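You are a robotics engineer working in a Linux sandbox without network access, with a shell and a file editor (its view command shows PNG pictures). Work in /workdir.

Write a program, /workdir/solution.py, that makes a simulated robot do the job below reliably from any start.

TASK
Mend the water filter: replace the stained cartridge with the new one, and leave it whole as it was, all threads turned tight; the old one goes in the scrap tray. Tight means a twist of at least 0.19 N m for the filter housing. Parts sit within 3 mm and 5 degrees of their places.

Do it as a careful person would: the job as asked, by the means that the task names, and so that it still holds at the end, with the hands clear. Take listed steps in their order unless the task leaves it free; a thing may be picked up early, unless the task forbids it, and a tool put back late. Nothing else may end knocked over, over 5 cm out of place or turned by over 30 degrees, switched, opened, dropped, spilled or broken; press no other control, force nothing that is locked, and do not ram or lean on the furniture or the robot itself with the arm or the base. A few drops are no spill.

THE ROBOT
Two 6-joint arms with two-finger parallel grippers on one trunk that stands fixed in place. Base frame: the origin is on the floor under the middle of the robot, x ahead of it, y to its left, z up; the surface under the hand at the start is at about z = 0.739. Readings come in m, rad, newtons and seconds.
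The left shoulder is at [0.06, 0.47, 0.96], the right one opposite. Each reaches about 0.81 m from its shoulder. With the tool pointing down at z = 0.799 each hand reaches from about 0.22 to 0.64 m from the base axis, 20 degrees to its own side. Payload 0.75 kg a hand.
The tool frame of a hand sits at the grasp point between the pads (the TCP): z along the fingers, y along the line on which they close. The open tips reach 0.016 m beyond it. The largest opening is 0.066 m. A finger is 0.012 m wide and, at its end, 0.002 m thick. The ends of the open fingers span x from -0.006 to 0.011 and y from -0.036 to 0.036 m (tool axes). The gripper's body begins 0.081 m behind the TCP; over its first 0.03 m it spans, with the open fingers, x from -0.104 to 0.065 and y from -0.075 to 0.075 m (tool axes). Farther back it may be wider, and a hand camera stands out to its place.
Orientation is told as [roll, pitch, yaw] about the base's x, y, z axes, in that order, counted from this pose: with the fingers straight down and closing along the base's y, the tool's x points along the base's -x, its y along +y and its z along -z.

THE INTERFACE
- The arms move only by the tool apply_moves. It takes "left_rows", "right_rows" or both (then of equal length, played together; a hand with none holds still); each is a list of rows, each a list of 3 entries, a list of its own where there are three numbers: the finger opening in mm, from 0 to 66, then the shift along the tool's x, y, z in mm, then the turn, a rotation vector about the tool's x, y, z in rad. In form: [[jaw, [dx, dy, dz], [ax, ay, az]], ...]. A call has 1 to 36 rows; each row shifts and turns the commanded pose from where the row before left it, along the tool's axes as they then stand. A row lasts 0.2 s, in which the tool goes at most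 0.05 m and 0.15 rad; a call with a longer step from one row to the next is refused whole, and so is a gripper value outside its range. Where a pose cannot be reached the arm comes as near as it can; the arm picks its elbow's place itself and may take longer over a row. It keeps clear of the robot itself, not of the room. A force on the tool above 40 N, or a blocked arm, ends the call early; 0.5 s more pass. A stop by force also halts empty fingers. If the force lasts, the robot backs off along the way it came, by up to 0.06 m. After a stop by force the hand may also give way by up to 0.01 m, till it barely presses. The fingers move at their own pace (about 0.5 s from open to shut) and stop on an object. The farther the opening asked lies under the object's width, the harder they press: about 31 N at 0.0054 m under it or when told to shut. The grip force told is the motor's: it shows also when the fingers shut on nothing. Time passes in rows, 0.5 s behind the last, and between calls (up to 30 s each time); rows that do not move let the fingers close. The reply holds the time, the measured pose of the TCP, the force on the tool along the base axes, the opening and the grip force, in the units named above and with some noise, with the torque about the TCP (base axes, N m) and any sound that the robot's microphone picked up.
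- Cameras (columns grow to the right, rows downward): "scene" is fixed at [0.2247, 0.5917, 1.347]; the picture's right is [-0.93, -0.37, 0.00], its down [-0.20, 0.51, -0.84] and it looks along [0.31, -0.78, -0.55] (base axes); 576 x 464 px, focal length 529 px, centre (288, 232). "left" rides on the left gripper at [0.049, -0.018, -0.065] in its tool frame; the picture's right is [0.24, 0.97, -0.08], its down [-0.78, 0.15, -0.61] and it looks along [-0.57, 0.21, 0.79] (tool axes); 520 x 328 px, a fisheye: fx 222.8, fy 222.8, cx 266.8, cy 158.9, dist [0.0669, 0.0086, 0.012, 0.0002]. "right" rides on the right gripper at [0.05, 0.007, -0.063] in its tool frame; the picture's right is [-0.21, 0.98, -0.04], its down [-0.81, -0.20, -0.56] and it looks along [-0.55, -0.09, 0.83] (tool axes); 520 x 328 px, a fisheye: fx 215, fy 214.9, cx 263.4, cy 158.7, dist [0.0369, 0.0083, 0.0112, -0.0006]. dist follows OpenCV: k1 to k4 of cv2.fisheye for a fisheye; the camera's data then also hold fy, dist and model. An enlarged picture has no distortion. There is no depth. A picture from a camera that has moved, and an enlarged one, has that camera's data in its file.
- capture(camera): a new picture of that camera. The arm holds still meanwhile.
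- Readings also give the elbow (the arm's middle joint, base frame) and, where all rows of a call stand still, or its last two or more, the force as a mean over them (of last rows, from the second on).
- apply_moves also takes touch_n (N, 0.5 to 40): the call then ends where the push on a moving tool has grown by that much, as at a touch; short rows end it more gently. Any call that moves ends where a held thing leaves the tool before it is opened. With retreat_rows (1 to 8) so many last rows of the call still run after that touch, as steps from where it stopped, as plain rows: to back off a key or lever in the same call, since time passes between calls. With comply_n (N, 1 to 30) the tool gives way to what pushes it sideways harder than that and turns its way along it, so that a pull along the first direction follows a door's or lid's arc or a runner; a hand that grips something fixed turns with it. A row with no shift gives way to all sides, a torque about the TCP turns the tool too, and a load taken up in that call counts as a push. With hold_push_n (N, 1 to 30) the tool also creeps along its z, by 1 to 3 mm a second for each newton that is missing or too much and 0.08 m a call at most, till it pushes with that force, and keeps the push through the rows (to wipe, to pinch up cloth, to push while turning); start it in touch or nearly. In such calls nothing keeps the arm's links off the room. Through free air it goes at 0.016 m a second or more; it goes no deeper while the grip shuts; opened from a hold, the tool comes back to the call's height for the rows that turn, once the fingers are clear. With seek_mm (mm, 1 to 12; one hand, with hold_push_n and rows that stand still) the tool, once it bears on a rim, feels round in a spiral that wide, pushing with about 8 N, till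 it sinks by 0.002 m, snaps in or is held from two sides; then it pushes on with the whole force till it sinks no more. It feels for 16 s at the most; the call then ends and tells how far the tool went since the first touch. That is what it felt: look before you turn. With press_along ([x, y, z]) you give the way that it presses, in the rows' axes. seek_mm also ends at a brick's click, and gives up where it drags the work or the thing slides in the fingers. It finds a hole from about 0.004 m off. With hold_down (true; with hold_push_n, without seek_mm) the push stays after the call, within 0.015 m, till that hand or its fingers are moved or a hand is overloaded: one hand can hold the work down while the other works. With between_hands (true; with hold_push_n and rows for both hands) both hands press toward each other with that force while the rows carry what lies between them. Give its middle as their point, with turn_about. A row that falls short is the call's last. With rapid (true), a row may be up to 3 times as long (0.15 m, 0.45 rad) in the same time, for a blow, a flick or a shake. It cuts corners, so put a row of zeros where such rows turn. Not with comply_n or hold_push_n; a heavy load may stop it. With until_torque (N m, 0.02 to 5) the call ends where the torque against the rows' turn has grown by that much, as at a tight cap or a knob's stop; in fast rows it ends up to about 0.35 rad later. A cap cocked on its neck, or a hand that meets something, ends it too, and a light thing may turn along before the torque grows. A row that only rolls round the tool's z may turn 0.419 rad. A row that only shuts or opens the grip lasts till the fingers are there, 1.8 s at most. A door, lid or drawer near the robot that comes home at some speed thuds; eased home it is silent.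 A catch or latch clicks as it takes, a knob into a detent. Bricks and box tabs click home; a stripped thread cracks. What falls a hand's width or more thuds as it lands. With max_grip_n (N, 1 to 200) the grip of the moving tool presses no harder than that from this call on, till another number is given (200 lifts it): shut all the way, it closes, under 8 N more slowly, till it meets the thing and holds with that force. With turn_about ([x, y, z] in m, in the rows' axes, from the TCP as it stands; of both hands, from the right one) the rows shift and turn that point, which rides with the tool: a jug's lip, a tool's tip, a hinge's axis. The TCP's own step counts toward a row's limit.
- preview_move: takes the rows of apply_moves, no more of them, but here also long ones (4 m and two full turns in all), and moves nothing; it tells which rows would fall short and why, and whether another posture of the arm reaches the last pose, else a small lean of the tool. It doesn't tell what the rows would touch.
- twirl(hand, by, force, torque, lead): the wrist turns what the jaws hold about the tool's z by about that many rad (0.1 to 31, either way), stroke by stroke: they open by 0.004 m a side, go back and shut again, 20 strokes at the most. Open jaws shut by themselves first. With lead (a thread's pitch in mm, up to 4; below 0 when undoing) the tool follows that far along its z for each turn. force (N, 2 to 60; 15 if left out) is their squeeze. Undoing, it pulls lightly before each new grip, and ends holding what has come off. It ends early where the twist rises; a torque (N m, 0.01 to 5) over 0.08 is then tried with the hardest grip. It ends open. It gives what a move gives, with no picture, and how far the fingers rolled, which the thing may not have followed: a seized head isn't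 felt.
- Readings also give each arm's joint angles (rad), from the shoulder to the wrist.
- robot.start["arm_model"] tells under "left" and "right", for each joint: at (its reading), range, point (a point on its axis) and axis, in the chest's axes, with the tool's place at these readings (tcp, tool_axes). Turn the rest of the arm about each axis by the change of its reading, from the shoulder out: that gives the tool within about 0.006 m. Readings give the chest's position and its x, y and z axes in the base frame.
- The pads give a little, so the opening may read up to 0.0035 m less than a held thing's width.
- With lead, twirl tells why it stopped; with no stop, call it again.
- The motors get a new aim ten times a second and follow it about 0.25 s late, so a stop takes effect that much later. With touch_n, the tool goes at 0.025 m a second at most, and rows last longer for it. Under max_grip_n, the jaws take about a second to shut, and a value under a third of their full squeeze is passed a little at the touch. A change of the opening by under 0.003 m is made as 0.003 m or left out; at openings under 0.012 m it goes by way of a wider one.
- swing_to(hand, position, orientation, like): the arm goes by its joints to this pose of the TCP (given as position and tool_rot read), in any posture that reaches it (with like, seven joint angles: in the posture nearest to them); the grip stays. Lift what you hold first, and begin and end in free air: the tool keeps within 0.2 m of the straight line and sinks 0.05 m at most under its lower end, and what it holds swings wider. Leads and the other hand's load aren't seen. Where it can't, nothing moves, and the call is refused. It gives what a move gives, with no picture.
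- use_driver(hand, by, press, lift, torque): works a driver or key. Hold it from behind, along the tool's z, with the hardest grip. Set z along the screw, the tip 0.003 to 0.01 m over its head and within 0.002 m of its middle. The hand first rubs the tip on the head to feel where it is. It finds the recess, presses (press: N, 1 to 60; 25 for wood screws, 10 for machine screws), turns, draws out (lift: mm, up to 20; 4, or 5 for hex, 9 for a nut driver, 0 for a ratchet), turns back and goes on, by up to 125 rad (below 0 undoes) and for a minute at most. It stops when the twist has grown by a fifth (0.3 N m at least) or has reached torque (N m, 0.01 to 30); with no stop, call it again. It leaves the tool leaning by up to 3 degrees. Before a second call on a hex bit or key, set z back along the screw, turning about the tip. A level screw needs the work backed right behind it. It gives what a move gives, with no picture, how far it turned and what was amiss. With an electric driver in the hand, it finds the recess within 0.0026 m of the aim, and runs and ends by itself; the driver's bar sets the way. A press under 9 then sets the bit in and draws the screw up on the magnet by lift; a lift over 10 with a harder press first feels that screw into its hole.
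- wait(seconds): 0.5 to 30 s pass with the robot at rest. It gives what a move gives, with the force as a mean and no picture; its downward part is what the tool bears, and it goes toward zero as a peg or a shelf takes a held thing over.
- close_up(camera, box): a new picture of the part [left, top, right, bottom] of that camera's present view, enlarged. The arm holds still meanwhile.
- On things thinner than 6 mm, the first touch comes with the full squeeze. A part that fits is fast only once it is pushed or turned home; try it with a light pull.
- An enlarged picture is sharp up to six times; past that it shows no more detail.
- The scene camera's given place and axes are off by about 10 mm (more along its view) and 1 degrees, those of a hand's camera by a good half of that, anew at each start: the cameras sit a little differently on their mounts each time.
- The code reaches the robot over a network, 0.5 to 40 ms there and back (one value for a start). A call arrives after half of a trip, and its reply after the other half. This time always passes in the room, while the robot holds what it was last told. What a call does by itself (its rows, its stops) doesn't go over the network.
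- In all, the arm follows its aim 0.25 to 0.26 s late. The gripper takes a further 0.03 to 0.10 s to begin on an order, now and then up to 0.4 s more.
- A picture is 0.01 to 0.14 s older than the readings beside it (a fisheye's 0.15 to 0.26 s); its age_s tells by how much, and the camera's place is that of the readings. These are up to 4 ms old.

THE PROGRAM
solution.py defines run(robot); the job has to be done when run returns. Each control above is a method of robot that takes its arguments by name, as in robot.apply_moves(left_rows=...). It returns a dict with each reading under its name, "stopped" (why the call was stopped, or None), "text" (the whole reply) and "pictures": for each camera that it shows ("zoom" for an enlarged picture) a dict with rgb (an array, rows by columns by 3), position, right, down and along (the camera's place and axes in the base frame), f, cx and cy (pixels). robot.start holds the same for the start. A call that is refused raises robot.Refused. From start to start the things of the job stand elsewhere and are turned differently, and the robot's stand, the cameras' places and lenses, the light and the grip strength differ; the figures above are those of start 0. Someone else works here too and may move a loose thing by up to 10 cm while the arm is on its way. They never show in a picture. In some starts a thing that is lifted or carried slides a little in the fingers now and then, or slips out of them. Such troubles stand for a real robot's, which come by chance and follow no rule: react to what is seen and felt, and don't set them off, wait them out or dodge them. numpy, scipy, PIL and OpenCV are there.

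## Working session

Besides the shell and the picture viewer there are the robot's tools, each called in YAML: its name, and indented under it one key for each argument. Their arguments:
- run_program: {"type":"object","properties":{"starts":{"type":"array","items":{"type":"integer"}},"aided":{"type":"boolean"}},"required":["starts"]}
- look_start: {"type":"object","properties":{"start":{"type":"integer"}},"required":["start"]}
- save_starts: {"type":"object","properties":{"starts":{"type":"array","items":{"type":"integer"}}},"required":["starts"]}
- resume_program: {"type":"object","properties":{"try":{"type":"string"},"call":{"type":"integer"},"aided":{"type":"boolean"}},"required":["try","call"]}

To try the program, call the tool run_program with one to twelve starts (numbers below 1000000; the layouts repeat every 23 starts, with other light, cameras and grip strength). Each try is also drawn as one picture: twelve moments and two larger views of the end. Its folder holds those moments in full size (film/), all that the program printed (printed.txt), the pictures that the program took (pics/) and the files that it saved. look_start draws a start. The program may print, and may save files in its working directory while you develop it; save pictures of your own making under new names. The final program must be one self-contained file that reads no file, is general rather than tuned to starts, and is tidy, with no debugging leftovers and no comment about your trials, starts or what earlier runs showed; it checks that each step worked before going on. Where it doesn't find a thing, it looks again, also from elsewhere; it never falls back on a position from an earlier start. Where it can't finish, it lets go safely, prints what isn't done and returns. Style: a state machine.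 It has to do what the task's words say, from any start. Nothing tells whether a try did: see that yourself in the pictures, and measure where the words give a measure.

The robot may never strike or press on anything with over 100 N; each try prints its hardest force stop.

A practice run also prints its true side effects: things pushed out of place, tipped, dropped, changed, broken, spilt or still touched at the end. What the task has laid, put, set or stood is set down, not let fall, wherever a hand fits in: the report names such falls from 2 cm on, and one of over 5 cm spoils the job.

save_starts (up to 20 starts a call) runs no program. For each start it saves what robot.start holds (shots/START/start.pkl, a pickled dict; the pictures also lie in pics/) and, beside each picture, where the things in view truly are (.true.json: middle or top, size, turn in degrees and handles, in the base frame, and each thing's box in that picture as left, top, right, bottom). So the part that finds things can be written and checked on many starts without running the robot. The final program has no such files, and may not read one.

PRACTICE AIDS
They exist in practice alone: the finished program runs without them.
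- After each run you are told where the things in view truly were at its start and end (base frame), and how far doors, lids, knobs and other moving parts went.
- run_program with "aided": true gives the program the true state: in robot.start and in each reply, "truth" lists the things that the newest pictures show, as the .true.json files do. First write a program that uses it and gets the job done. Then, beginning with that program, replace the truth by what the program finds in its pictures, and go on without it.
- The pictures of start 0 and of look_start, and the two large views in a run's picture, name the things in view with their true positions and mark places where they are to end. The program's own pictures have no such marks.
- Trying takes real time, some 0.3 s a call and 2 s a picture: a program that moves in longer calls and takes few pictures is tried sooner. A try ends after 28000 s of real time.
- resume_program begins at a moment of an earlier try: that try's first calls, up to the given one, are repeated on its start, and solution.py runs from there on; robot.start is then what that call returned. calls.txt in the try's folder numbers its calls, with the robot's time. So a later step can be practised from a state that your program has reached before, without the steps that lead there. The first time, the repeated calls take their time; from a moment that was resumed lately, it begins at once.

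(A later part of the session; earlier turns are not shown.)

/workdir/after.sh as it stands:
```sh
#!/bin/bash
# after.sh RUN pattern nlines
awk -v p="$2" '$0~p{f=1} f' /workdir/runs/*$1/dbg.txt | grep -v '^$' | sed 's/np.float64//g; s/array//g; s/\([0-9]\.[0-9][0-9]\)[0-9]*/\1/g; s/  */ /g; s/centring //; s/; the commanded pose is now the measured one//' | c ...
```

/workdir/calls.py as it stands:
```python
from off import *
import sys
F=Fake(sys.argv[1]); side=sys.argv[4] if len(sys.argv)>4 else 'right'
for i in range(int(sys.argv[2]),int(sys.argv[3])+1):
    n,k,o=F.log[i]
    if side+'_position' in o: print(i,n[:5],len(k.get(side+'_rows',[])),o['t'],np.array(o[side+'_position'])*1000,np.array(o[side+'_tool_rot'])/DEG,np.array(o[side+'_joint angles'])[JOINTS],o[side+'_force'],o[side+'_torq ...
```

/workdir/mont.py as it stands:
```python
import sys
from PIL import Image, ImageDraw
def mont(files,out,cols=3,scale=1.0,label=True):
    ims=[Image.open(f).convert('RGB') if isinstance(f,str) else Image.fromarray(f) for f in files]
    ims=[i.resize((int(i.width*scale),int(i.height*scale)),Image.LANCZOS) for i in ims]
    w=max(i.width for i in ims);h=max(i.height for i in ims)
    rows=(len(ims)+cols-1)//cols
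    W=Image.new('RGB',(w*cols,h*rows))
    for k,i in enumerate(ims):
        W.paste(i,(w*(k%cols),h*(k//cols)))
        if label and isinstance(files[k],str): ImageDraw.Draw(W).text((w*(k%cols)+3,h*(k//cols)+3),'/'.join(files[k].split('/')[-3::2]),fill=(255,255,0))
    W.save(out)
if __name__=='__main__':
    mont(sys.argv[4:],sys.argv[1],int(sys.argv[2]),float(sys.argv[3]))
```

```bash
cd /workdir && ls runs/025_start117/film | tr '\n' ' '; python - <<'EOF'
from PIL import Image
ims=[]
import numpy as np
from mont import mont
for r in ('117','119'):
    a=Image.open(f'/workdir/runs/025_start{r}/film.png').convert('RGB'); ims.append(np.asarray(a.crop((70,600,570,1000)).resize((750,600),Image.LANCZOS)))
mont(ims,'/tmp/a.png',2)
EOF
python calls.py 025_start117 266 268; ./after.sh 025_start119 INJECTED 150 | grep -v "pic\|cap at\|grasp miss" | head -60
```

```text
00_0s.png 01_23s.png 02_61s.png 03_89s.png 04_119s.png 05_175s.png 06_217s.png 07_309s.png 08_386s.png 09_477s.png 10_652s.png 11_699s.png 266 apply 2 396.9 [ 312.5 -198.7  898.5] [-179.97  -80.1   138.88] [ 1.32  0.82  1.78 -1.25  1.95  2.62] [-0.1, -2.4, 1.3] [-0.07, -0.05, -0.03] 0.0472 19.3
267 apply 2 397.8 [ 312.5 -198.1  897.1] [179.79 -80.1  139.11] [ 1.32  0.82  1.78 -1.25  1.95  2.62] [0.2, -1.8, 1.4] [-0.05, -0.08, -0.04] 0.0472 19.1
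268 apply 2 398.7 [ 312.5 -198.1  897.1] [179.79 -80.1  139.11] [ 1.32  0.82  1.78 -1.25  1.95  2.62] [-0.4, -2.5, 3.0] [-0.07, -0.04, -0.03] 0.0472 18.8
Trouble INJECTED drop of cap after 110 mm
 true cap [0.40, -0.18, 0.78] 75.0 180 [0.77, 0.79]
== recover 240.9
dropped cap foot [-26.67 -38.19 196.43]
== search 246.6
found cap fallen over (([ 594.18, -327.58, 794.35]), ([0., 0., 1.]))
== take_fallen 255.9
grips [('right', ((-36.7), True, Grip(share=0.6, yaw=(5.23), tilt=0.43, lean=0, aside=0, depth=13)))]
Trouble the cap is not seen where it was
== recover 262.5
== search 268.6
found cap fallen over (([ 562.86, -303.17, 793.41]), ([-0., -0., 1.]))
== take_fallen 274.5
grips [('right', None)]
 true new cartridge [0.54, -0.31, 0.81] -87.0 1 [0.75, 0.87]
== park 292.0
spot new cartridge [ 318. -268. 729.96]
 true new cartridge [0.32, -0.27, 0.79] -68.0 0 [0.73, 0.85]
== take_fallen 311.8
grips [('right', ((-3.8), True, Grip(share=0.6, yaw=(0.26), tilt=0.0, lean=0, aside=0, depth=13)))]
Trouble the cap is not seen where it was
 true filter housing [0.44, -0.37, 0.81] 87.0 0 [0.73, 0.88]
== recover 322.8
 true filter housing [0.44, -0.37, 0.81] 85.0 0 [0.73, 0.88]
== search 328.9
found cap fallen over (([ 321.55, -247.8 , 795.94]), ([0., 0., 1.]))
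 true filter housing [0.44, -0.37, 0.81] 85.0 0 [0.73, 0.88]
== take_fallen 338.4
grips [('right', None)]
 true new cartridge [0.31, -0.27, 0.82] -68.0 0 [0.76, 0.87]
== park 354.6
spot new cartridge [ 546. -244. 729.96]
 true new cartridge [0.54, -0.25, 0.79] -80.0 0 [0.73, 0.85]
== take_fallen 373.0
grips [('right', ((-3.7), True, Grip(share=0.6, yaw=(0.78), tilt=0.0, lean=0, aside=0, depth=13)))]
Trouble the cap is not seen where it was
 true filter housing [0.51, -0.44, 0.77] 48.0 90 [0.72, 0.81]
== recover 388.7
== search 394.9
found cap fallen over (([ 401.21, -180.89, 789.41]), ([ 0., -0., -1.]))
== take_fallen 405.1
grips [('right', ((-19.4), True, Grip(share=0.6, yaw=(4.45), tilt=0.66, lean=0, aside=0, depth=8)))]
 true cap [0.40, -0.18, 0.83] 74.0 180 [0.82, 0.84]
== park 423.8
tip -3.04 (([-0.27, 0.78, 1.85, 1.38, 1.87, -2.58]), (-3.26))
-1.4/1.6 -1.2/0.7 -0.9/0.5 0.3/1.1 0.3/2.2 -0.1/1.1 0.3/1.1 0.1/0.9 0.2/1.7 -0.3/2.0 0.8/1.4 0.5/1.3 0.4/1.1 0.9/1.9 0.5/1.4 0.1/1.4 Trouble the cap m
 true cap [0.44, -0.37, 0.88] 89.0 42 [0.85, 0.90]
== recover 449.4
== park 451.8
tip -3.04 (([-0.27, 0.78, 1.85, 1.38, 1.87, -2.58]), (-0.00))
0.1/1.3 -0.1/1.5 0.7/1.3 0.7/0.6 0.8/1.6 -0.0/1.4 0.5/1.2 0.7/0.2 -0.7/0.8 -0.9/1.1 -0.1/1.8 -0.1/1.2 -0.2/2.2 -0.1/2.0 0.1/1.7 0.8/0.9 Trouble the ca
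 true cap [0.44, -0.37, 0.88] 89.0 42 [0.85, 0.90]
== recover 469.2
== park 471.6
tip -3.04 (([-0.27, 0.78, 1.85, 1.38, 1.87, -2.58]), (-0.00))
0.7/2.0 0.2/2.0 0.5/1.7 1.0/2.1 0.2/1.8 0.5/1.3 0.9/1.8 1.0/1.2 0.3/1.1 0.7/1.6 0.9/1.4 1.0/1.7 1.0/2.1 0.9/1.6 0.6/2.2 0.9/1.1 Trouble the cap met no
 true cap [0.44, -0.37, 0.88] 89.0 42 [0.85, 0.90]
== recover 489.0
== park 491.4
tip -3.04 (([-0.27, 0.78, 1.85, 1.38, 1.87, -2.58]), (-0.00))
```

View /tmp/a.png

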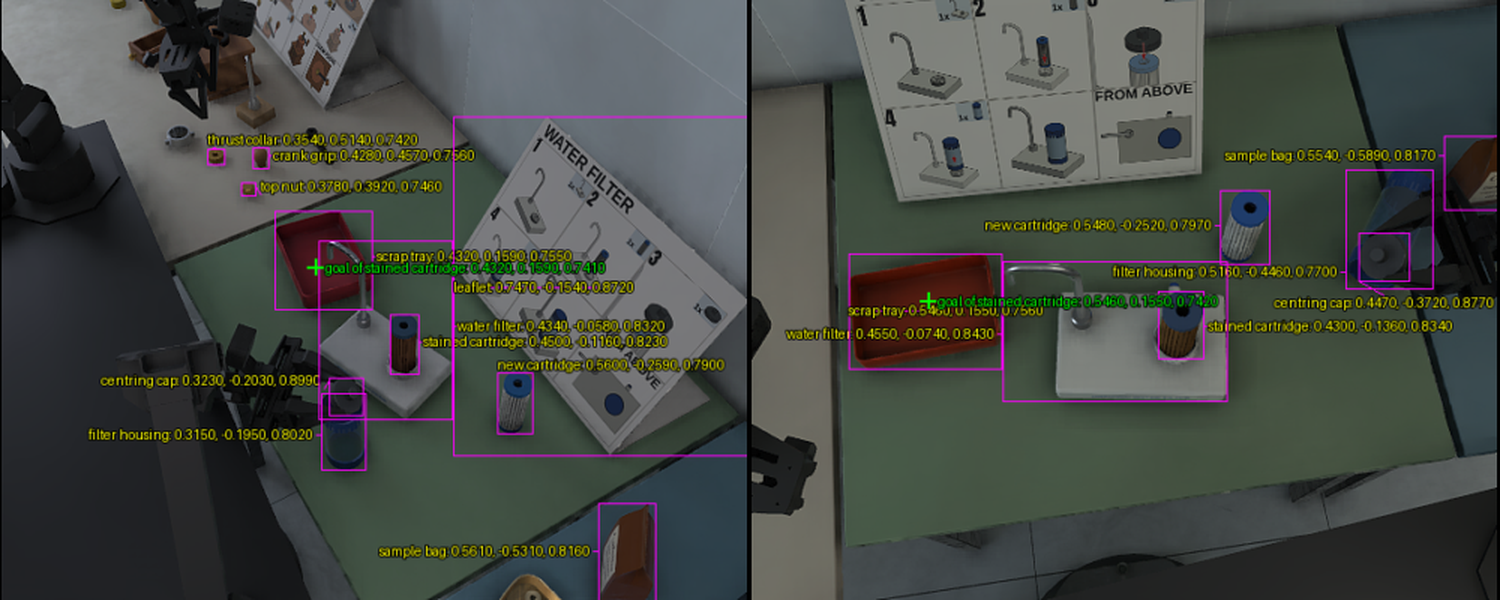

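```bash
cd /workdir && ls && wc -l src/*.py && cat src/a_geom.py src/b_shapes.py
```

```text
__pycache__
after.sh
build.sh
calls.py
core.py
core_old.py
dev.py
devrun.py
devsol.py
ed.py
ef.py
exp.py
final.py
fitbase.py
fitfinger.py
geo.py
inject.py
injsol.py
kin.py
kin2.py
mont.py
off.py
ov.py
pics
rep.py
runs
sfm.py
shots
solution.py
src
src_old
src_v21
st_10.pkl
start0
summ.py
t1.py
t2.py
t3.py
tab.py
   85 src/a_geom.py
   82 src/b_shapes.py
  303 src/c_vision.py
  259 src/d_arm.py
   36 src/e_calib.py
  369 src/f_cell.py
  305 src/g_hands.py
  376 src/h_job.py
 1815 total
import itertools
import operator
from collections import namedtuple

import cv2
import numpy as np
from scipy.ndimage import map_coordinates
from scipy.optimize import least_squares
from scipy.spatial.transform import Rotation

# ---------------------------------------------------------------- geometry
# Lengths are in mm and angles in rad. A pose is a 4 x 4 matrix.

DEG = np.pi / 180
UP = np.array([0.0, 0.0, 1.0])
FINGERS_DOWN = np.diag([-1.0, 1.0, -1.0])
norm = np.linalg.norm
inv = np.linalg.inv
first = operator.itemgetter(0)


def rot(vector):
    return cv2.Rodrigues(np.asarray(vector, float))[0]


def rotvec(matrix):
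    return Rotation.from_matrix(matrix).as_rotvec()


def pose(place=(0, 0, 0), axes=None):
    result = np.eye(4)
    result[:3, 3] = place
    if axes is not None:
        result[:3, :3] = axes
    return result


def carry(frame, points):
    return np.asarray(points, float) @ frame[:3, :3].T + frame[:3, 3]


def raised(frame, height):
    return pose(UP * height) @ frame


def unit(vector):
    return np.asarray(vector, float) / max(norm(vector), 1e-9)


def angle_between(a, b):
    return np.arctan2(norm(np.cross(a, b)), np.dot(a, b))


def swing(a, b):
    """The shortest rotation that takes direction a to direction b."""
    return rot(unit(np.cross(a, b)) * angle_between(a, b))


def about(point, axes):
    """The rotation `axes` about `point`, as a pose."""
    return pose(point - axes @ point, axes)


def wrap(angle):
    return (angle + np.pi) % (2 * np.pi) - np.pi


def heading(angle):
    return np.array([np.cos(angle), np.sin(angle), 0.0])


def bearing(vector):
    return np.arctan2(vector[1], vector[0])


def pointing(yaw=0.0, lean=0.0):
    """Tool axes with the fingers down, then leaning out by `lean` towards `yaw`."""
    return rot(UP * yaw) @ rot([0, -lean, 0]) @ FINGERS_DOWN


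def between(a, b, part):
    turn = rotvec(b[:3, :3] @ a[:3, :3].T)
    return pose(a[:3, 3] + part * (b[:3, 3] - a[:3, 3]), rot(part * turn) @ a[:3, :3])


# ------------------------------------------------------------------ shapes
# A shape is a list of convex pieces, front to back. The filter's parts share one
# size factor, which is measured. Round parts have their origin in the middle of their foot.


class Piece:
    """A convex piece of one colour; only the outline at its `crisp` corners is an edge."""

    def __init__(self, colour, corners, crisp=None):
        self.colour = colour
        self.corners = np.asarray(corners, float)
        self.crisp = np.ones(len(corners), bool) if crisp is None else crisp(self.corners)


def lathe(*profile):
    angles = np.linspace(0, 2 * np.pi, 60, endpoint=False)
    return np.concatenate([np.c_[r * np.cos(angles), r * np.sin(angles), np.full(60, z)]
                           for r, z in profile])


def rounded_block(back, front, side, radius, *profile):
    centres = [(front - radius, side - radius), (back + radius, side - radius),
               (back + radius, radius - side), (front - radius, radius - side)]
    return np.array([(x, y, z) + (radius - inset) * heading((k + part) * np.pi / 2)
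                     for inset, z in profile for k, (x, y) in enumerate(centres)
                     for part in np.linspace(0, 1, 6)])


def finger(opening, side, length=1.0):
    tip = np.array([[-2, 0, 16], [8, 0, 16], [8, 1.72, 16], [-2, 1.72, 16]])
    root = np.array([[-13.1, 3, -15], [14, 3, -15], [14, 15.55, -15], [-13.1, 15.55, -15]])
    return (np.r_[tip, tip + length * (root - tip)] + (0, opening / 2, 0)) * (1, side, 1)


def screen(*profile):
    """A piece that only hides what lies behind it."""
    return Piece("dark", lathe(*profile), lambda c: np.zeros(len(c), bool))


def lifted(shape, height):
    return [Piece(piece.colour, piece.corners + UP * height, lambda _: piece.crisp) for piece in shape]


def corners_of(shape):
    return np.concatenate([piece.corners for piece in shape])


def sized(size):
    return np.diag([size, size, size, 1.0])


def rigid(frame):
    """A shape's pose without its size factor."""
    return pose(frame[:3, 3], frame[:3, :3] / norm(frame[:3, 0]))


def beside_block(points):
    """How far points, in the filter's own frame, lie outside its block as seen from above."""
    corners = corners_of(BLOCK)
    return np.maximum(corners.min(0) - points, points - corners.max(0))[..., :2].max(-1)


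def tray_shape(length, width):
    return [Piece("red", rounded_block(-length / 2, length / 2, width / 2, 9.0, (8, 0), (0, TRAY_RIM)))]


DECK, NECK_TOP, SPIGOT_TOP, TAP_TOP, KNOB_TOP = 33.0, 46.0, 50.0, 191.0, 22.5
TRAY_FLOOR, TRAY_RIM = 4.0, 35.0
TAP_LINE = ([(-100, 23, z) for z in range(40, 155, 12)]
            + [(-137 + 37 * np.cos(a), 23, 150 + 37 * np.sin(a)) for a in np.linspace(0, 4.0, 13)])

BLOCK = [Piece("white", rounded_block(-128.8, 55.4, 58.0, 6.0,
                                      (3.7, 0), (0, 3.7), (0, DECK - 3.6), (3.6, DECK)))]
HOUSING_TOP = [Piece("blue", lathe((27.05, 130), (29, 128.1), (29, 118)), lambda c: c[:, 2] > 120)]
HOUSING_FOOT = [Piece("blue", lathe((29.4, 0), (29.9, 12), (29.9, 14), (29, 118)), lambda c: c[:, 2] < 13)]
CARTRIDGE_TOP = [Piece("navy", lathe((19.75, 106.8), (19.75, 98.8)), lambda c: c[:, 2] > 102)]
CARTRIDGE_FOOT = [Piece("blue", lathe((19.75, 0), (19.75, 8), (19, 98)), lambda c: c[:, 2] < 1)]
STAINED_PLEATS = [Piece("red", lathe((19, 8), (19, 98.8)))]
CAP_TOP = [screen((7.5, 11.4), (7.5, KNOB_TOP)), Piece("grey", lathe((23.2, 11.4), (23.8, 10.8), (23.8, 0)))]
CAP_RIM = [Piece("grey", CAP_TOP[1].corners, lambda c: c[:, 2] < 1)]
```

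```bash
cd /workdir && cat src/c_vision.py src/d_arm.py
```

```text
# ------------------------------------------------------------------ vision

COLOURS = {"blue": (-0.6, -0.4, 1.0), "navy": (-0.7, -0.47, 1.0), "dark": (-0.3, -0.4, -0.3),
           "grey": (0.1, -1.2, 0.7), "white": (0.9, -0.6, 0.4), "red": (1.0, -1.0, 0.0)}
FAR, NEAR = (10, 7, 5, 3, 2, 2), (6, 4, 3, 2, 2)


def within(polygon, pixels, margin):
    """Which pixels lie in the convex hull of `polygon`, widened by `margin`."""
    hull = cv2.convexHull(polygon.astype(np.float32))[:, 0].astype(float)
    sides = np.roll(hull, -1, 0) - hull
    normals = sides[:, ::-1] * (1, -1) / (norm(sides, axis=1)[:, None] + 1e-9)
    return (pixels @ normals.T - (hull * normals).sum(1) < margin).all(1)


class Fit:
    """A fitted pose; for each piece, its visible outline points and the share of them on an edge."""

    def __init__(self, frame, shares, counts):
        self.pose, self.shares, self.counts = frame, np.array(shares), np.array(counts)

    def good(self, share=0.6, count=8):
        """Whether enough is in sight, and each piece that is in plain sight fits."""
        judged = self.counts >= count
        return bool(self.counts[judged].sum() >= 2 * count and self.shares[judged].min() >= share)

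    def support(self):
        return self.shares @ self.counts


class View:
    """An undistorted picture, its camera's pose, and the things that hide parts of it."""

    def __init__(self, picture, camera=None):
        self.rgb = np.asarray(picture["rgb"], np.float32)
        self.focal = picture["f"]
        self.centre = np.array([picture["cx"], picture["cy"]]) - 0.5
        if camera is None:
            axes = np.array([picture["right"], picture["down"], picture["along"]]).T
            camera = pose(1000 * np.array(picture["position"]), rot(rotvec(axes)))
        self.camera = camera
        self.covers = []
        self._layers = {}

    def layer(self, colour, blur=0.8):
        if (colour, blur) not in self._layers:
            mixed = self.rgb @ np.array(COLOURS[colour], np.float32)
            self._layers[colour, blur] = cv2.GaussianBlur(mixed, (0, 0), blur)
        return self._layers[colour, blur]

    def tint(self, colour):
        """A colour's layer, whatever the brightness."""
        return self.layer(colour) / (15 - 3 * self.layer("dark"))

    def pixels(self, points):
        local = (points - self.camera[:3, 3]) @ self.camera[:3, :3]
        return self.centre + self.focal * local[..., :2] / np.maximum(local[..., 2:], 5.0)

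    def shows(self, pixels, covers=()):
        seen = ((pixels > 4) & (pixels < np.array(self.rgb.shape[1::-1]) - 5)).all(1)
        for polygon in itertools.chain(self.covers, covers):
            seen &= ~within(polygon, pixels, 4)
        return seen

    @staticmethod
    def sample(layer, pixels):
        return map_coordinates(layer, [pixels[..., 1], pixels[..., 0]], order=1, mode="nearest")

    def outline(self, shape, frame, covers=(), gap=4.0):
        """For each piece, the visible points of its outline and their outward normals."""
        drawn = [self.pixels(carry(frame, piece.corners)) for piece in shape]
        result = []
        for rank, (piece, corners) in enumerate(zip(shape, drawn)):
            starts = cv2.convexHull(corners.astype(np.float32), returnPoints=False).ravel()
            ends = np.roll(starts, -1)
            sides = corners[ends] - corners[starts]
            lengths = norm(sides, axis=1) + 1e-9
            run = np.r_[0, np.cumsum(lengths)]
            step = np.clip(gap, run[-1] / 600, run[-1] / 48)
            along = np.arange(step / 2, run[-1], step)
            k = np.searchsorted(run, along) - 1
            part = ((along - run[k]) / lengths[k])[:, None]
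            points = piece.corners[starts[k]] * (1 - part) + piece.corners[ends[k]] * part
            normals = sides[k, ::-1] * (1, -1) / lengths[k, None]
            in_front = [np.concatenate(drawn[:rank])] if rank else []
            keep = self.shows(self.pixels(carry(frame, points)), [*covers, *in_front])
            keep &= piece.crisp[starts[k]] | piece.crisp[ends[k]]
            result.append((points[keep], normals[keep]))
        return result

    def edges(self, colour, pixels, normals, reach):
        """How far along each normal the colour ends, and whether it clearly does."""
        steps = np.arange(-reach - 2, reach + 2.01, 0.5)
        across = np.array([-1.5, 0, 1.5])[:, None] * (normals[:, ::-1] * (-1, 1))[:, None, None]
        probes = pixels[:, None, None] + steps[:, None, None] * normals[:, None, None] + across
        profile = self.sample(self.layer(colour), probes).mean(2)
        drop = profile[:, :-6] - profile[:, 6:]
        rows = np.arange(len(pixels))
        k = np.clip(drop.argmax(1), 1, drop.shape[1] - 2)
        before, peak, after = drop[rows, k - 1], drop[rows, k], drop[rows, k + 1]
        clear = (peak > 4) & (peak >= before) & (peak >= after)
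        shift = 0.25 * (before - after) / np.minimum(before - 2 * peak + after, -1e-6)
        return np.where(clear, steps[k + 3] + shift, 0.0), clear

    def contrast(self, shape, frames, covers=()):
        """How well the outline meets edges at each of many poses near the first one."""
        frames = np.asarray(frames)
        total = np.zeros(len(frames))
        for piece, (points, normals) in zip(shape, self.outline(shape, frames[0], covers)):
            moved = points @ frames[:, :3, :3].transpose(0, 2, 1) + frames[:, None, :3, 3]
            pixels, layer = self.pixels(moved), self.layer(piece.colour, 1.5)
            drop = self.sample(layer, pixels - 2.5 * normals) - self.sample(layer, pixels + 2.5 * normals)
            total += np.clip(drop, 0, 12).sum(1) / (len(points) + 8)
        return total

    def slide(self, shape, frame, reach, covers=()):
        """The pose, shifted across the line of sight by up to `reach`, that fits best."""
        sight = carry(frame, corners_of(shape).mean(0)) - self.camera[:3, 3]
        axes = swing(UP, unit(sight) * np.sign(sight[2]))
        count = min(int(reach / (2.5 * norm(sight) / self.focal)) + 1, 25)
        grid = np.linspace(-reach, reach, 2 * count + 1)
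        frames = [frame] + [pose(axes @ (x, y, 0)) @ frame for x in grid for y in grid]
        return frames[self.contrast(shape, frames, covers).argmax()]

    def refine(self, shape, frame, covers=(), reaches=FAR, shift=20.0, tilt=4 * DEG):
        """Draws the outline onto the nearest edges; `shift` and `tilt` tell how far to trust `frame`."""
        pivot = carry(frame, corners_of(shape).mean(0))
        spread = np.r_[np.ones(3) * shift, np.ones(3) * tilt]

        def moved(change):
            change = change * spread
            return pose(change[:3]) @ about(pivot, rot(change[3:])) @ frame

        def measure(change, reach):
            found = []
            for piece, (points, normals) in zip(shape, self.outline(shape, moved(change), covers)):
                pixels = self.pixels(carry(moved(change), points))
                found.append((points, normals, pixels, *self.edges(piece.colour, pixels, normals, reach)))
            return found

        change = np.zeros(6)
        for reach in reaches:
            points, normals, pixels, offsets, clear = map(np.concatenate, zip(*measure(change, reach)))
            for _ in range(3):
                misses = np.array([((self.pixels(carry(moved(change + nudge), points)) - pixels) * normals).sum(1)
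                                   - offsets for nudge in np.r_[np.zeros((1, 6)), 1e-4 * np.eye(6)]])
                slopes = (misses[1:] - misses[0]) / 1e-4
                weights = clear / (1 + (5 * misses[0] / reach) ** 2) / (0.4 * reach) ** 2
                change = change - np.linalg.solve((slopes * weights) @ slopes.T + np.eye(6),
                                                  (slopes * weights) @ misses[0] + change)
        hits = [clear & (abs(offsets) < 1.0) for *_, offsets, clear in measure(change, 3)]
        return Fit(moved(change), [hit.sum() / max(len(hit), 1) for hit in hits], [len(hit) for hit in hits])

    def plan(self, layer, height, area, step):
        """A layer as seen from straight above, had all of it the given height."""
        xs, ys = np.arange(area[0], area[1], step), np.arange(area[2], area[3], step)
        points = np.stack([*np.meshgrid(xs, ys, indexing="ij"), np.full((len(xs), len(ys)), height)], -1)
        pixels = self.pixels(points)
        seen = self.shows(pixels.reshape(-1, 2)).reshape(pixels.shape[:2])
        return self.sample(layer, pixels), seen, points

    def discs(self, colour, radius, height, area, most=5):
        """The likeliest middles of level discs of about this radius and height."""
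        step = radius / 12
        level, seen, points = self.plan(self.layer(colour), height, area, step)
        slopes = np.array(np.gradient(cv2.GaussianBlur(level, (0, 0), 0.8)))
        slopes = slopes * seen / (norm(slopes, axis=0) + 3)
        offsets = np.mgrid[-18:19, -18:19]
        distance = norm(offsets, axis=0) + 1e-9
        radii = np.arange(10.0, 15.1, 0.5)
        scores = []
        for r in radii:
            ring = np.exp(-(distance - r) ** 2)
            scores.append(-sum(cv2.filter2D(slope, -1, ring * offset / distance / ring.sum(),
                                            borderType=cv2.BORDER_CONSTANT)
                               for slope, offset in zip(slopes, offsets)))
        best, which = np.max(scores, 0), np.argmax(scores, 0)
        eye, found = self.camera[:3, 3], []
        while len(found) < most and best.max() > 0.2:
            at = np.unravel_index(best.argmax(), best.shape)
            found.append(eye + (points[at] - eye) * 12 / radii[which[at]])
            best[norm(points - points[at], axis=2) < 0.6 * radius] = 0
        return found


def fit_ends(view, top, foot, frame, lean=8 * DEG):
    """Fits both ends of a housing or cartridge whose top lies about as `frame` says."""
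    frame = view.refine(top, frame, reaches=(8, 5, 3, 2), tilt=0.5 * DEG).pose
    middle = carry(frame, corners_of(top).mean(0))
    grid = np.linspace(-lean, lean, 31)
    frames = [frame] + [about(middle, rot(rigid(frame)[:3, :2] @ (x, y))) @ frame for x in grid for y in grid]
    lid = view.pixels(carry(frame, corners_of(top)))
    return view.refine(top + foot, frames[view.contrast(foot, frames, [lid]).argmax()], reaches=NEAR)


def around(frame, reach):
    """The square area around a pose."""
    x, y = frame[:2, 3]
    return x - reach, x + reach, y - reach, y + reach


def best_of(fits, share=0.6, count=8):
    return max((fit for fit in fits if fit.good(share, count)), key=Fit.support, default=None)


def find_filter(view, shape, size, floor, area):
    """The best fit of the closed filter in the area, or None."""
    height = corners_of(HOUSING_TOP)[:, 2].max()
    for top in view.discs("blue", 29 * size, floor + (DECK + height) * size, area):
        housing = fit_ends(view, HOUSING_TOP, HOUSING_FOOT, pose(top - UP * height * size) @ sized(size))
        if housing.shares[0] < 0.6:
            continue
        frames = [housing.pose @ pose(-UP * DECK, rot(UP * yaw)) for yaw in np.arange(0, 360, 3) * DEG]
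        covers = [view.pixels(carry(housing.pose, corners_of(HOUSING_TOP + HOUSING_FOOT)))]
        scores = [view.contrast(BLOCK, [frame], covers)[0] for frame in frames]
        fit = best_of([view.refine(shape, frames[k], reaches=reaches)
                       for k in np.argsort(scores)[-4:] for reaches in (FAR, NEAR)], count=15)
        if fit:
            return fit
    return None


def find_moved(view, shape, frame, covers=()):
    """The best fit of something that was shoved over the table from `frame`, or None."""
    frames = [view.slide(shape, frame @ pose(axes=rot(UP * yaw)), 120.0, covers)
              for yaw in np.arange(-42, 43, 7) * DEG]
    return best_of([view.refine(shape, frame, covers) for frame in frames], count=20)


def lying_guesses(view, radius, length, band, height, area, step=3.0, most=5):
    """The likeliest poses of a lying round part with a blue band at each end, either way round."""
    level, seen, points = view.plan(view.tint("blue"), height, area, step)
    blue = np.clip(level / 0.16, 0, 1) * seen
    offsets = step * np.mgrid[-32:33, -32:33]
    yaws, scores = np.arange(0, 180, 6) * DEG, []
    for yaw in yaws:
        along, across = np.tensordot(rot(-UP * yaw)[:2, :2], offsets, 1)
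        near = (abs(along) < length / 2 + 20) & (abs(across) < radius + 12)
        masks = [(abs(end * along - (length - band) / 2) < band / 2 + 2) & (abs(across) < radius) for end in (1, -1)]
        *inside, outside = (cv2.filter2D(blue, -1, mask / mask.sum(), borderType=cv2.BORDER_CONSTANT)
                            for mask in masks + [near & ~np.any(masks, 0)])
        scores.append(np.min(inside, 0) - outside)
    scores, found = np.array(scores), []
    while len(found) < 2 * most and scores.max() > 0.08:
        k, *at = np.unravel_index(scores.argmax(), scores.shape)
        middle, axis = points[tuple(at)], heading(yaws[k])
        found += [pose(middle - way * length / 2, swing(UP, way)) for way in (axis, -axis)]
        alike = abs(np.sin(yaws - yaws[k])) < 0.5
        scores[alike[:, None, None] & (norm(points - middle, axis=2) < 25)] = 0
    return found


def housing_bands(view, frame):
    """How wide the blue bands at the foot and at the top of a lying housing look; the closed end's is wider."""
    facing = bearing(carry(inv(frame), view.camera[:3, 3]))
    flanks = np.array([28.5 * heading(facing + side * angle * DEG) for side in (1, -1) for angle in (40, 50, 60, 70)])
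    depths, widths = np.arange(15, 30, 0.25), []
    for heights in (depths, corners_of(HOUSING_TOP)[:, 2].max() - depths):
        points = carry(frame, flanks[:, None] + np.outer(heights, UP))
        profile = view.sample(view.tint("blue"), view.pixels(points)).mean(0)
        widths.append(depths[4 + (profile[:-8] - profile[8:]).argmax()])
    return widths


def looks_hollow(view, frame):
    """Whether the cap's face at `frame` is the open one, which is dark inside its rim."""
    inner, rim = (view.sample(view.layer("dark"), view.pixels(carry(frame, lathe((r, 0))))) for r in (17, 22.7))
    return np.median(inner / rim) < 0.78


def free_table(view, base, size, area, step=3.0):
    """The visible points of the area, and how far inside the bare table each lies (below 0: outside)."""
    layers = [view.plan(cv2.GaussianBlur(view.rgb[..., k], (0, 0), 1.0), base[2, 3], area, step) for k in range(3)]
    _, seen, points = layers[0]
    shade = cv2.GaussianBlur(np.log(np.dstack([layer[0] for layer in layers]) + 8), (0, 0), 0.8)
    tint = shade - shade.mean(2, keepdims=True)
    gap = beside_block(carry(inv(base), points) / size)
    beside = seen & (gap > 10) & (gap < 50)
    steep = norm(np.gradient(shade, axis=(0, 1)), axis=0).max(2) > 0.03
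    bare = seen & (gap > 0) & ~steep & (norm(tint - np.median(tint[beside], 0), axis=2) < 0.12)
    bare = cv2.medianBlur(bare.astype(np.uint8), 3)
    labels = cv2.connectedComponents(bare, connectivity=4)[1]
    table = labels == np.bincount(labels[beside], minlength=2)[1:].argmax() + 1
    inside, outside = (cv2.distanceTransform(np.pad(mask, 1).astype(np.uint8), cv2.DIST_L2, 5)[1:-1, 1:-1]
                       for mask in (table, seen & ~table))
    dbg_img(np.clip(128 + (inside - outside) * 5, 0, 255)[::-1, ::-1]) #D
    picked = seen[::4, ::4]
    return points[::4, ::4][picked], step * (inside - outside)[::4, ::4][picked]


def find_tray(view, floor, area, step=2.0):
    """The red tray's pose, length and width, and whether all of it is in sight; or None."""
    level, seen, points = view.plan(view.tint("red"), floor + TRAY_RIM, area, step)
    red = cv2.morphologyEx((seen & (level > 0.17)).astype(np.uint8), cv2.MORPH_CLOSE, np.ones((11, 11)))
    count, labels, stats, _ = cv2.connectedComponentsWithStats(red)
    if count < 2 or stats[1:, cv2.CC_STAT_AREA].max() * step ** 2 < 4000:
        return None
    tray = labels == stats[1:, cv2.CC_STAT_AREA].argmax() + 1
    (x, y), sides, angle = cv2.minAreaRect(points[tray][:, :2].astype(np.float32))
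    whole = seen[cv2.dilate(tray.astype(np.uint8), np.ones((5, 5))) > 0].all()
    yaw = (angle + 90 * (sides[1] > sides[0])) * DEG
    return pose((x, y, floor), rot(UP * yaw)), max(sides), min(sides), whole

# -------------------------------------------------------------------- arms

JOINTS = [0, 1, 3, 4, 5, 6]
PITCHING = np.array([0, 1, 1, 0, 1, 0])
OPEN, TIP, WRIST, REACH = 66.0, 16.0, 200.0, 595.0
DEAD_BAND = np.array([0.28, 1.5, 0.85, 0.33, 0.5, 0.2]) * DEG
WIDE_BOX, NEAR_BOX = [80, 20, 460, 220], [125, 0, 425, 230]
LONG_BOX, FINGER_BOX = [110, 0, 430, 290], [130, 30, 390, 290]
REST = {"left": pose((320, 260, 1070), pointing(-0.5, 0.2)), "right": pose((320, -250, 1070), pointing(0.5, 0.1))}


class Trouble(Exception):
    """A step did not work."""


class Link:
    """Passes calls on to the robot and keeps the newest readings."""

    def __init__(self, robot):
        self.robot = robot
        self.readings = dict(robot.start)

    def call(self, name, **arguments):
        try:
            reply = getattr(self.robot, name)(**arguments)
        except self.robot.Refused as refusal:
            raise Trouble(f"{name} was refused: {refusal}") from refusal
        self.readings.update(reply)
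        return reply


class Arm:
    """One arm.

    `slack` is how far its joints truly stand from their readings, `lead` how far their aims
    run ahead to take up friction, and `stand` where its own frame lies in the common one.
    """

    def __init__(self, link, side):
        self.link, self.side = link, side
        model = link.readings["arm_model"][side]
        chest = pose(1000 * np.array(link.readings["chest position"]),
                     rot(rotvec(np.array(link.readings["chest axes"]).T)))
        self.home = chest @ pose(1000 * np.array(model["tcp"]), rot(rotvec(np.array(model["tool_axes"]).T)))
        axes = np.array([chest[:3, :3] @ unit(model["axis"][k]) for k in JOINTS])
        self.senses = np.r_[np.ones(5), np.sign(axes[5] @ self.home[:3, 2])]  # the roll counts about the tool's z
        self.axes = self.senses[:, None] * axes
        self.pivots = carry(chest, 1000 * np.array(model["point"])[JOINTS])
        self.zero = self.senses * np.array(model["at"])[JOINTS]
        self.limits = np.sort(self.senses * np.array(model["range"])[JOINTS].T, 0)
        self.lens = link.readings["pictures"][side]
        self.stand = np.eye(4)
        self.slack = np.zeros(6)
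        self.lead = np.zeros(6)
        self.mount = None
        self.jaw = OPEN

    @property
    def shoulder(self):
        return carry(self.stand, self.pivots[1])

    def read(self, name):
        return np.array(self.link.readings[f"{self.side}_{name}"], float)

    def opening(self):
        return 1000 * float(self.read("opening"))

    def forward(self, joints):
        """The tool's pose at these joint angles, and how it changes with each of them."""
        frame, pivots, axes = self.stand, [], []
        for pivot, axis, angle in zip(self.pivots, self.axes, joints - self.zero):
            pivots.append(carry(frame, pivot))
            axes.append(frame[:3, :3] @ axis)
            frame = frame @ about(pivot, rot(axis * angle))
        frame = frame @ self.home
        return frame, np.c_[np.cross(axes, frame[:3, 3] - pivots), 200 * np.array(axes)].T

    def solve(self, goal, joints):
        """The joint angles near `joints` that bring the tool to `goal`, or next to it."""
        for _ in range(40):
            frame, slopes = self.forward(joints)
            miss = np.r_[goal[:3, 3] - frame[:3, 3], 200 * rotvec(goal[:3, :3] @ frame[:3, :3].T)]
            if norm(miss) < 0.01:
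                break
            step = np.linalg.solve(slopes.T @ slopes + (10 + 300 * norm(miss)) * np.eye(6), slopes.T @ miss)
            joints = joints + step
            joints[2] = abs(joints[2])
        return joints

    def joints(self):
        axes = Rotation.from_euler("xyz", self.read("tool_rot")).as_matrix() @ FINGERS_DOWN
        return self.solve(self.stand @ pose(1000 * self.read("position"), axes),
                          self.senses * self.read("joint angles")[JOINTS])

    def pose(self):
        return self.forward(self.joints() + self.slack)[0]

    def upright(self, place, roll=0.0):
        """The tool at `place`, pointing down, with the wrist's roll reading about `roll`."""
        return pose(place, pointing(bearing(place - self.shoulder) - roll - self.slack[5]))

    def stretch(self, goal):
        return norm(carry(goal, -UP * WRIST) - self.shoulder)

    def strain(self, goal):
        """A small cost for poses with the arm folded or stretched, or the wrist rolled far."""
        roll = wrap(bearing(-goal[:3, 1]) + np.pi / 2 - bearing(carry(goal, -UP * WRIST) - self.shoulder))
        return abs(self.stretch(goal) - 440) / 25 + abs(roll)

    def leaning(self, goal, pivot=None):
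        """The goal, leaned out about `pivot` as far as it takes to come within reach."""
        pivot = goal[:3, 3] if pivot is None else pivot
        axis = unit(np.cross(pivot - self.shoulder, UP))
        leaned = (about(pivot, rot(axis * angle)) @ goal for angle in np.arange(0, 70, 0.25) * DEG)
        return next((frame for frame in leaned if self.stretch(frame) < REACH), goal)

    def facing(self, target, distance, lean=0.0, aside=0.0):
        """A pose from which the camera sees `target` clear of the fingers."""
        axes = pointing(bearing(target - self.shoulder) + aside, lean)
        return self.leaning(pose(target - axes @ (35 - 0.15 * distance, 0, distance), axes), target)

    def posture(self, goal, joints):
        """The readings at the goal on the way from `joints`, and how far the tool rolls; or None."""
        axes = self.forward(joints + self.slack)[0][:3, :3]
        unrolled = pose(goal[:3, 3], swing(axes[:, 2], goal[:3, 2]) @ axes)
        end = self.solve(unrolled, joints + self.slack) - self.slack
        roll = wrap(end[5] + bearing((inv(unrolled) @ goal)[:3, 0])) - end[5]
        end[5] += roll
        short = norm(self.forward(end + self.slack)[0][:3, 3] - goal[:3, 3])
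        return (end, roll) if short < 2 and (np.clip(end, *self.limits) == end).all() else None

    def reaches(self, goal):
        """Whether the tool gets to the goal, from above, with the wrist well bent."""
        joints = self.joints()
        for frame in (goal, raised(goal, 70)):
            found = self.stretch(frame) < REACH and self.posture(frame, joints)
            if not found or found[0][4] < 0.35:
                return False
        return True

    def route(self, goals, pace=25.0):
        """Joint readings along straight lines through the goals, a row apart."""
        route, here = [self.joints()], self.pose()
        for goal in goals:
            found = self.posture(goal, route[-1])
            if not found:
                raise Trouble(f"the {self.side} arm cannot reach {goal[:3, 3].round()}")
            roll = UP * found[1]
            turn = np.hypot(found[1], angle_between(here[:3, 2], goal[:3, 2]))
            count = int(max(norm(goal[:3, 3] - here[:3, 3]), 250 * turn) / pace) + 1
            for part in np.arange(1, count + 1) / count:
                frame = between(here, goal @ pose(axes=rot(-roll)), part) @ pose(axes=rot(part * roll))
                route.append(self.solve(frame, route[-1] + self.slack) - self.slack)
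            here = goal
        return route

    def follow(self, route, relax=False, **options):
        frames = [self.forward(route[0] + self.lead)[0]]
        for before, joints in zip(route, route[1:]):
            self.lead = np.clip(self.lead + 3 * (joints - before), -0.35 * DEAD_BAND, 0.35 * DEAD_BAND)
            frames.append(self.forward(joints + self.lead)[0])
        if relax:
            self.lead = self.lead * PITCHING
            frames.append(self.forward(route[-1] + self.lead)[0])
        steps = [inv(a) @ b for a, b in zip(frames, frames[1:])]
        return self.play([[self.jaw, step[:3, 3].tolist(), rotvec(step[:3, :3]).tolist()] for step in steps],
                         **options)

    def play(self, rows, **options):
        """Runs the rows. Tells whether a stop that was asked for ended them; any other is a trouble."""
        for start in range(0, len(rows), 36):
            reply = self.link.call("apply_moves", **{f"{self.side}_rows": rows[start:start + 36]}, **options)
            if reply["stopped"]:
                if {"until_torque", "touch_n"} & set(options) and "left the tool" not in reply["stopped"]:
                    return True
                raise Trouble(f"the {self.side} arm was stopped: {reply['stopped']}")
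        return False

    def move(self, *goals, pace=25.0, **options):
        return self.follow(self.route(goals, pace), **options)

    def draw_back(self, pace=6.0):
        goals = [self.leaning(self.pose() @ pose(-UP * back)) for back in (50, 35, 20)]
        self.move(*[goal for goal in goals if self.posture(goal, self.joints())][:1], pace=pace)

    def settle(self, goal):
        """Comes down to the goal with each joint running one way, so that its friction repeats."""
        route = self.route([self.leaning(raised(goal, 20))], 12.0)
        end = self.solve(goal, route[-1] + self.slack) - self.slack
        way = np.where(PITCHING, np.sign(end - route[-1]), 1)
        back = route[-1] - way * np.array([0.7, 1.2, 0.6, 1.2, 1.0, 1.2]) * DEG
        route = [joints + (back - route[-1]) * k / (len(route) - 1) for k, joints in enumerate(route)]
        route += [back + (end - back) * part for part in (0, 0.3, 0.55, 0.7, 0.8, 0.87, 0.93, 0.97, 1, 1)]
        self.follow(route, relax=True)

    def press(self, goals, force=5.0):
        """Steps down through the goals until something bears the hand. Tells whether something does."""
        aim, pushes = self.joints(), [self.read("force")[2]]
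        for goal in goals:
            before, aim = aim, self.solve(goal, aim + self.slack) - self.slack
            self.follow([before, (before + aim) / 2, aim])
            dbg(f'{self.pose()[2,3]-goal[2,3]:.1f}/{self.read("force")[2]}', end=' ') #D
            if self.read("force")[2] > np.median(pushes) + force:
                return True
            pushes.append(self.read("force")[2])
        return False

    def roll(self, angle, pace=0.4, sink=0.0, **options):
        count = int(abs(angle) / pace) + 1
        return self.play([[self.jaw, [0, 0, sink / count], [0, 0, angle / count]]] * count, **options)

    def stay(self, count=1, **options):
        return self.play([[self.jaw, [0, 0, 0], [0, 0, 0]]] * count, **options)

    def set_jaw(self, opening, **options):
        self.jaw = float(np.clip(opening, 0, OPEN))
        return self.stay(2, **options)

    def box_on(self, target, radius):
        """The part of the camera's picture that shows a ball around `target`."""
        sight, lens = carry(inv(self.pose() @ self.mount), target), self.lens
        middle = (lens["cx"], lens["cy"]) + lens["f"] * angle_between(sight, UP) * unit(sight[:2])
        half = np.clip(lens["f"] * radius / norm(sight), 45, 150)
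        middle = np.clip(middle, half, np.array(np.shape(lens["rgb"])[1::-1]) - half)
        return np.r_[middle - half, middle + half].astype(int).tolist()

    def look(self, box=NEAR_BOX):
        self.link.call("wait", seconds=0.5)
        picture = self.link.call("close_up", camera=self.side, box=box)["pictures"]["zoom"]
        if self.mount is None:
            return View(picture)
        hand = self.pose()
        view = View(picture, hand @ self.mount)
        view.covers = [view.pixels(carry(hand, finger(self.opening(), side, 1.8))) for side in (1, -1)]
        return view

    def find_camera(self, goals):
        """Finds where the camera sits on the hand, from the open fingers' outline at one of these poses."""
        found = []
        for goal in goals if self.mount is None else []:
            self.move(goal)
            view = self.look(FINGER_BOX)
            view.camera = inv(self.forward(self.joints())[0]) @ view.camera
            shape = [Piece("dark", finger(self.opening(), side), lambda c: c[:, 2] > 0) for side in (1, -1)]
            sight = unit(UP * TIP - view.camera[:3, 3])
            for depth in range(-16, 17, 4):
                start = view.slide(shape, pose(depth * sight), 12.0)
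                fit = view.refine(shape, start, reaches=NEAR, shift=8.0, tilt=0.3 * DEG)
                if fit.good(0.55, 25):
                    found.append((fit.shares.mean(), inv(fit.pose) @ view.camera))
            if any(share > 0.93 for share, _ in found):
                break
        if found:
            self.mount = max(found, key=first)[1]
            dbg('camera', self.side, max(found, key=first)[0], self.mount[:3, 3]) #D
        if self.mount is None:
            raise Trouble(f"the {self.side} camera does not see its fingers")
```

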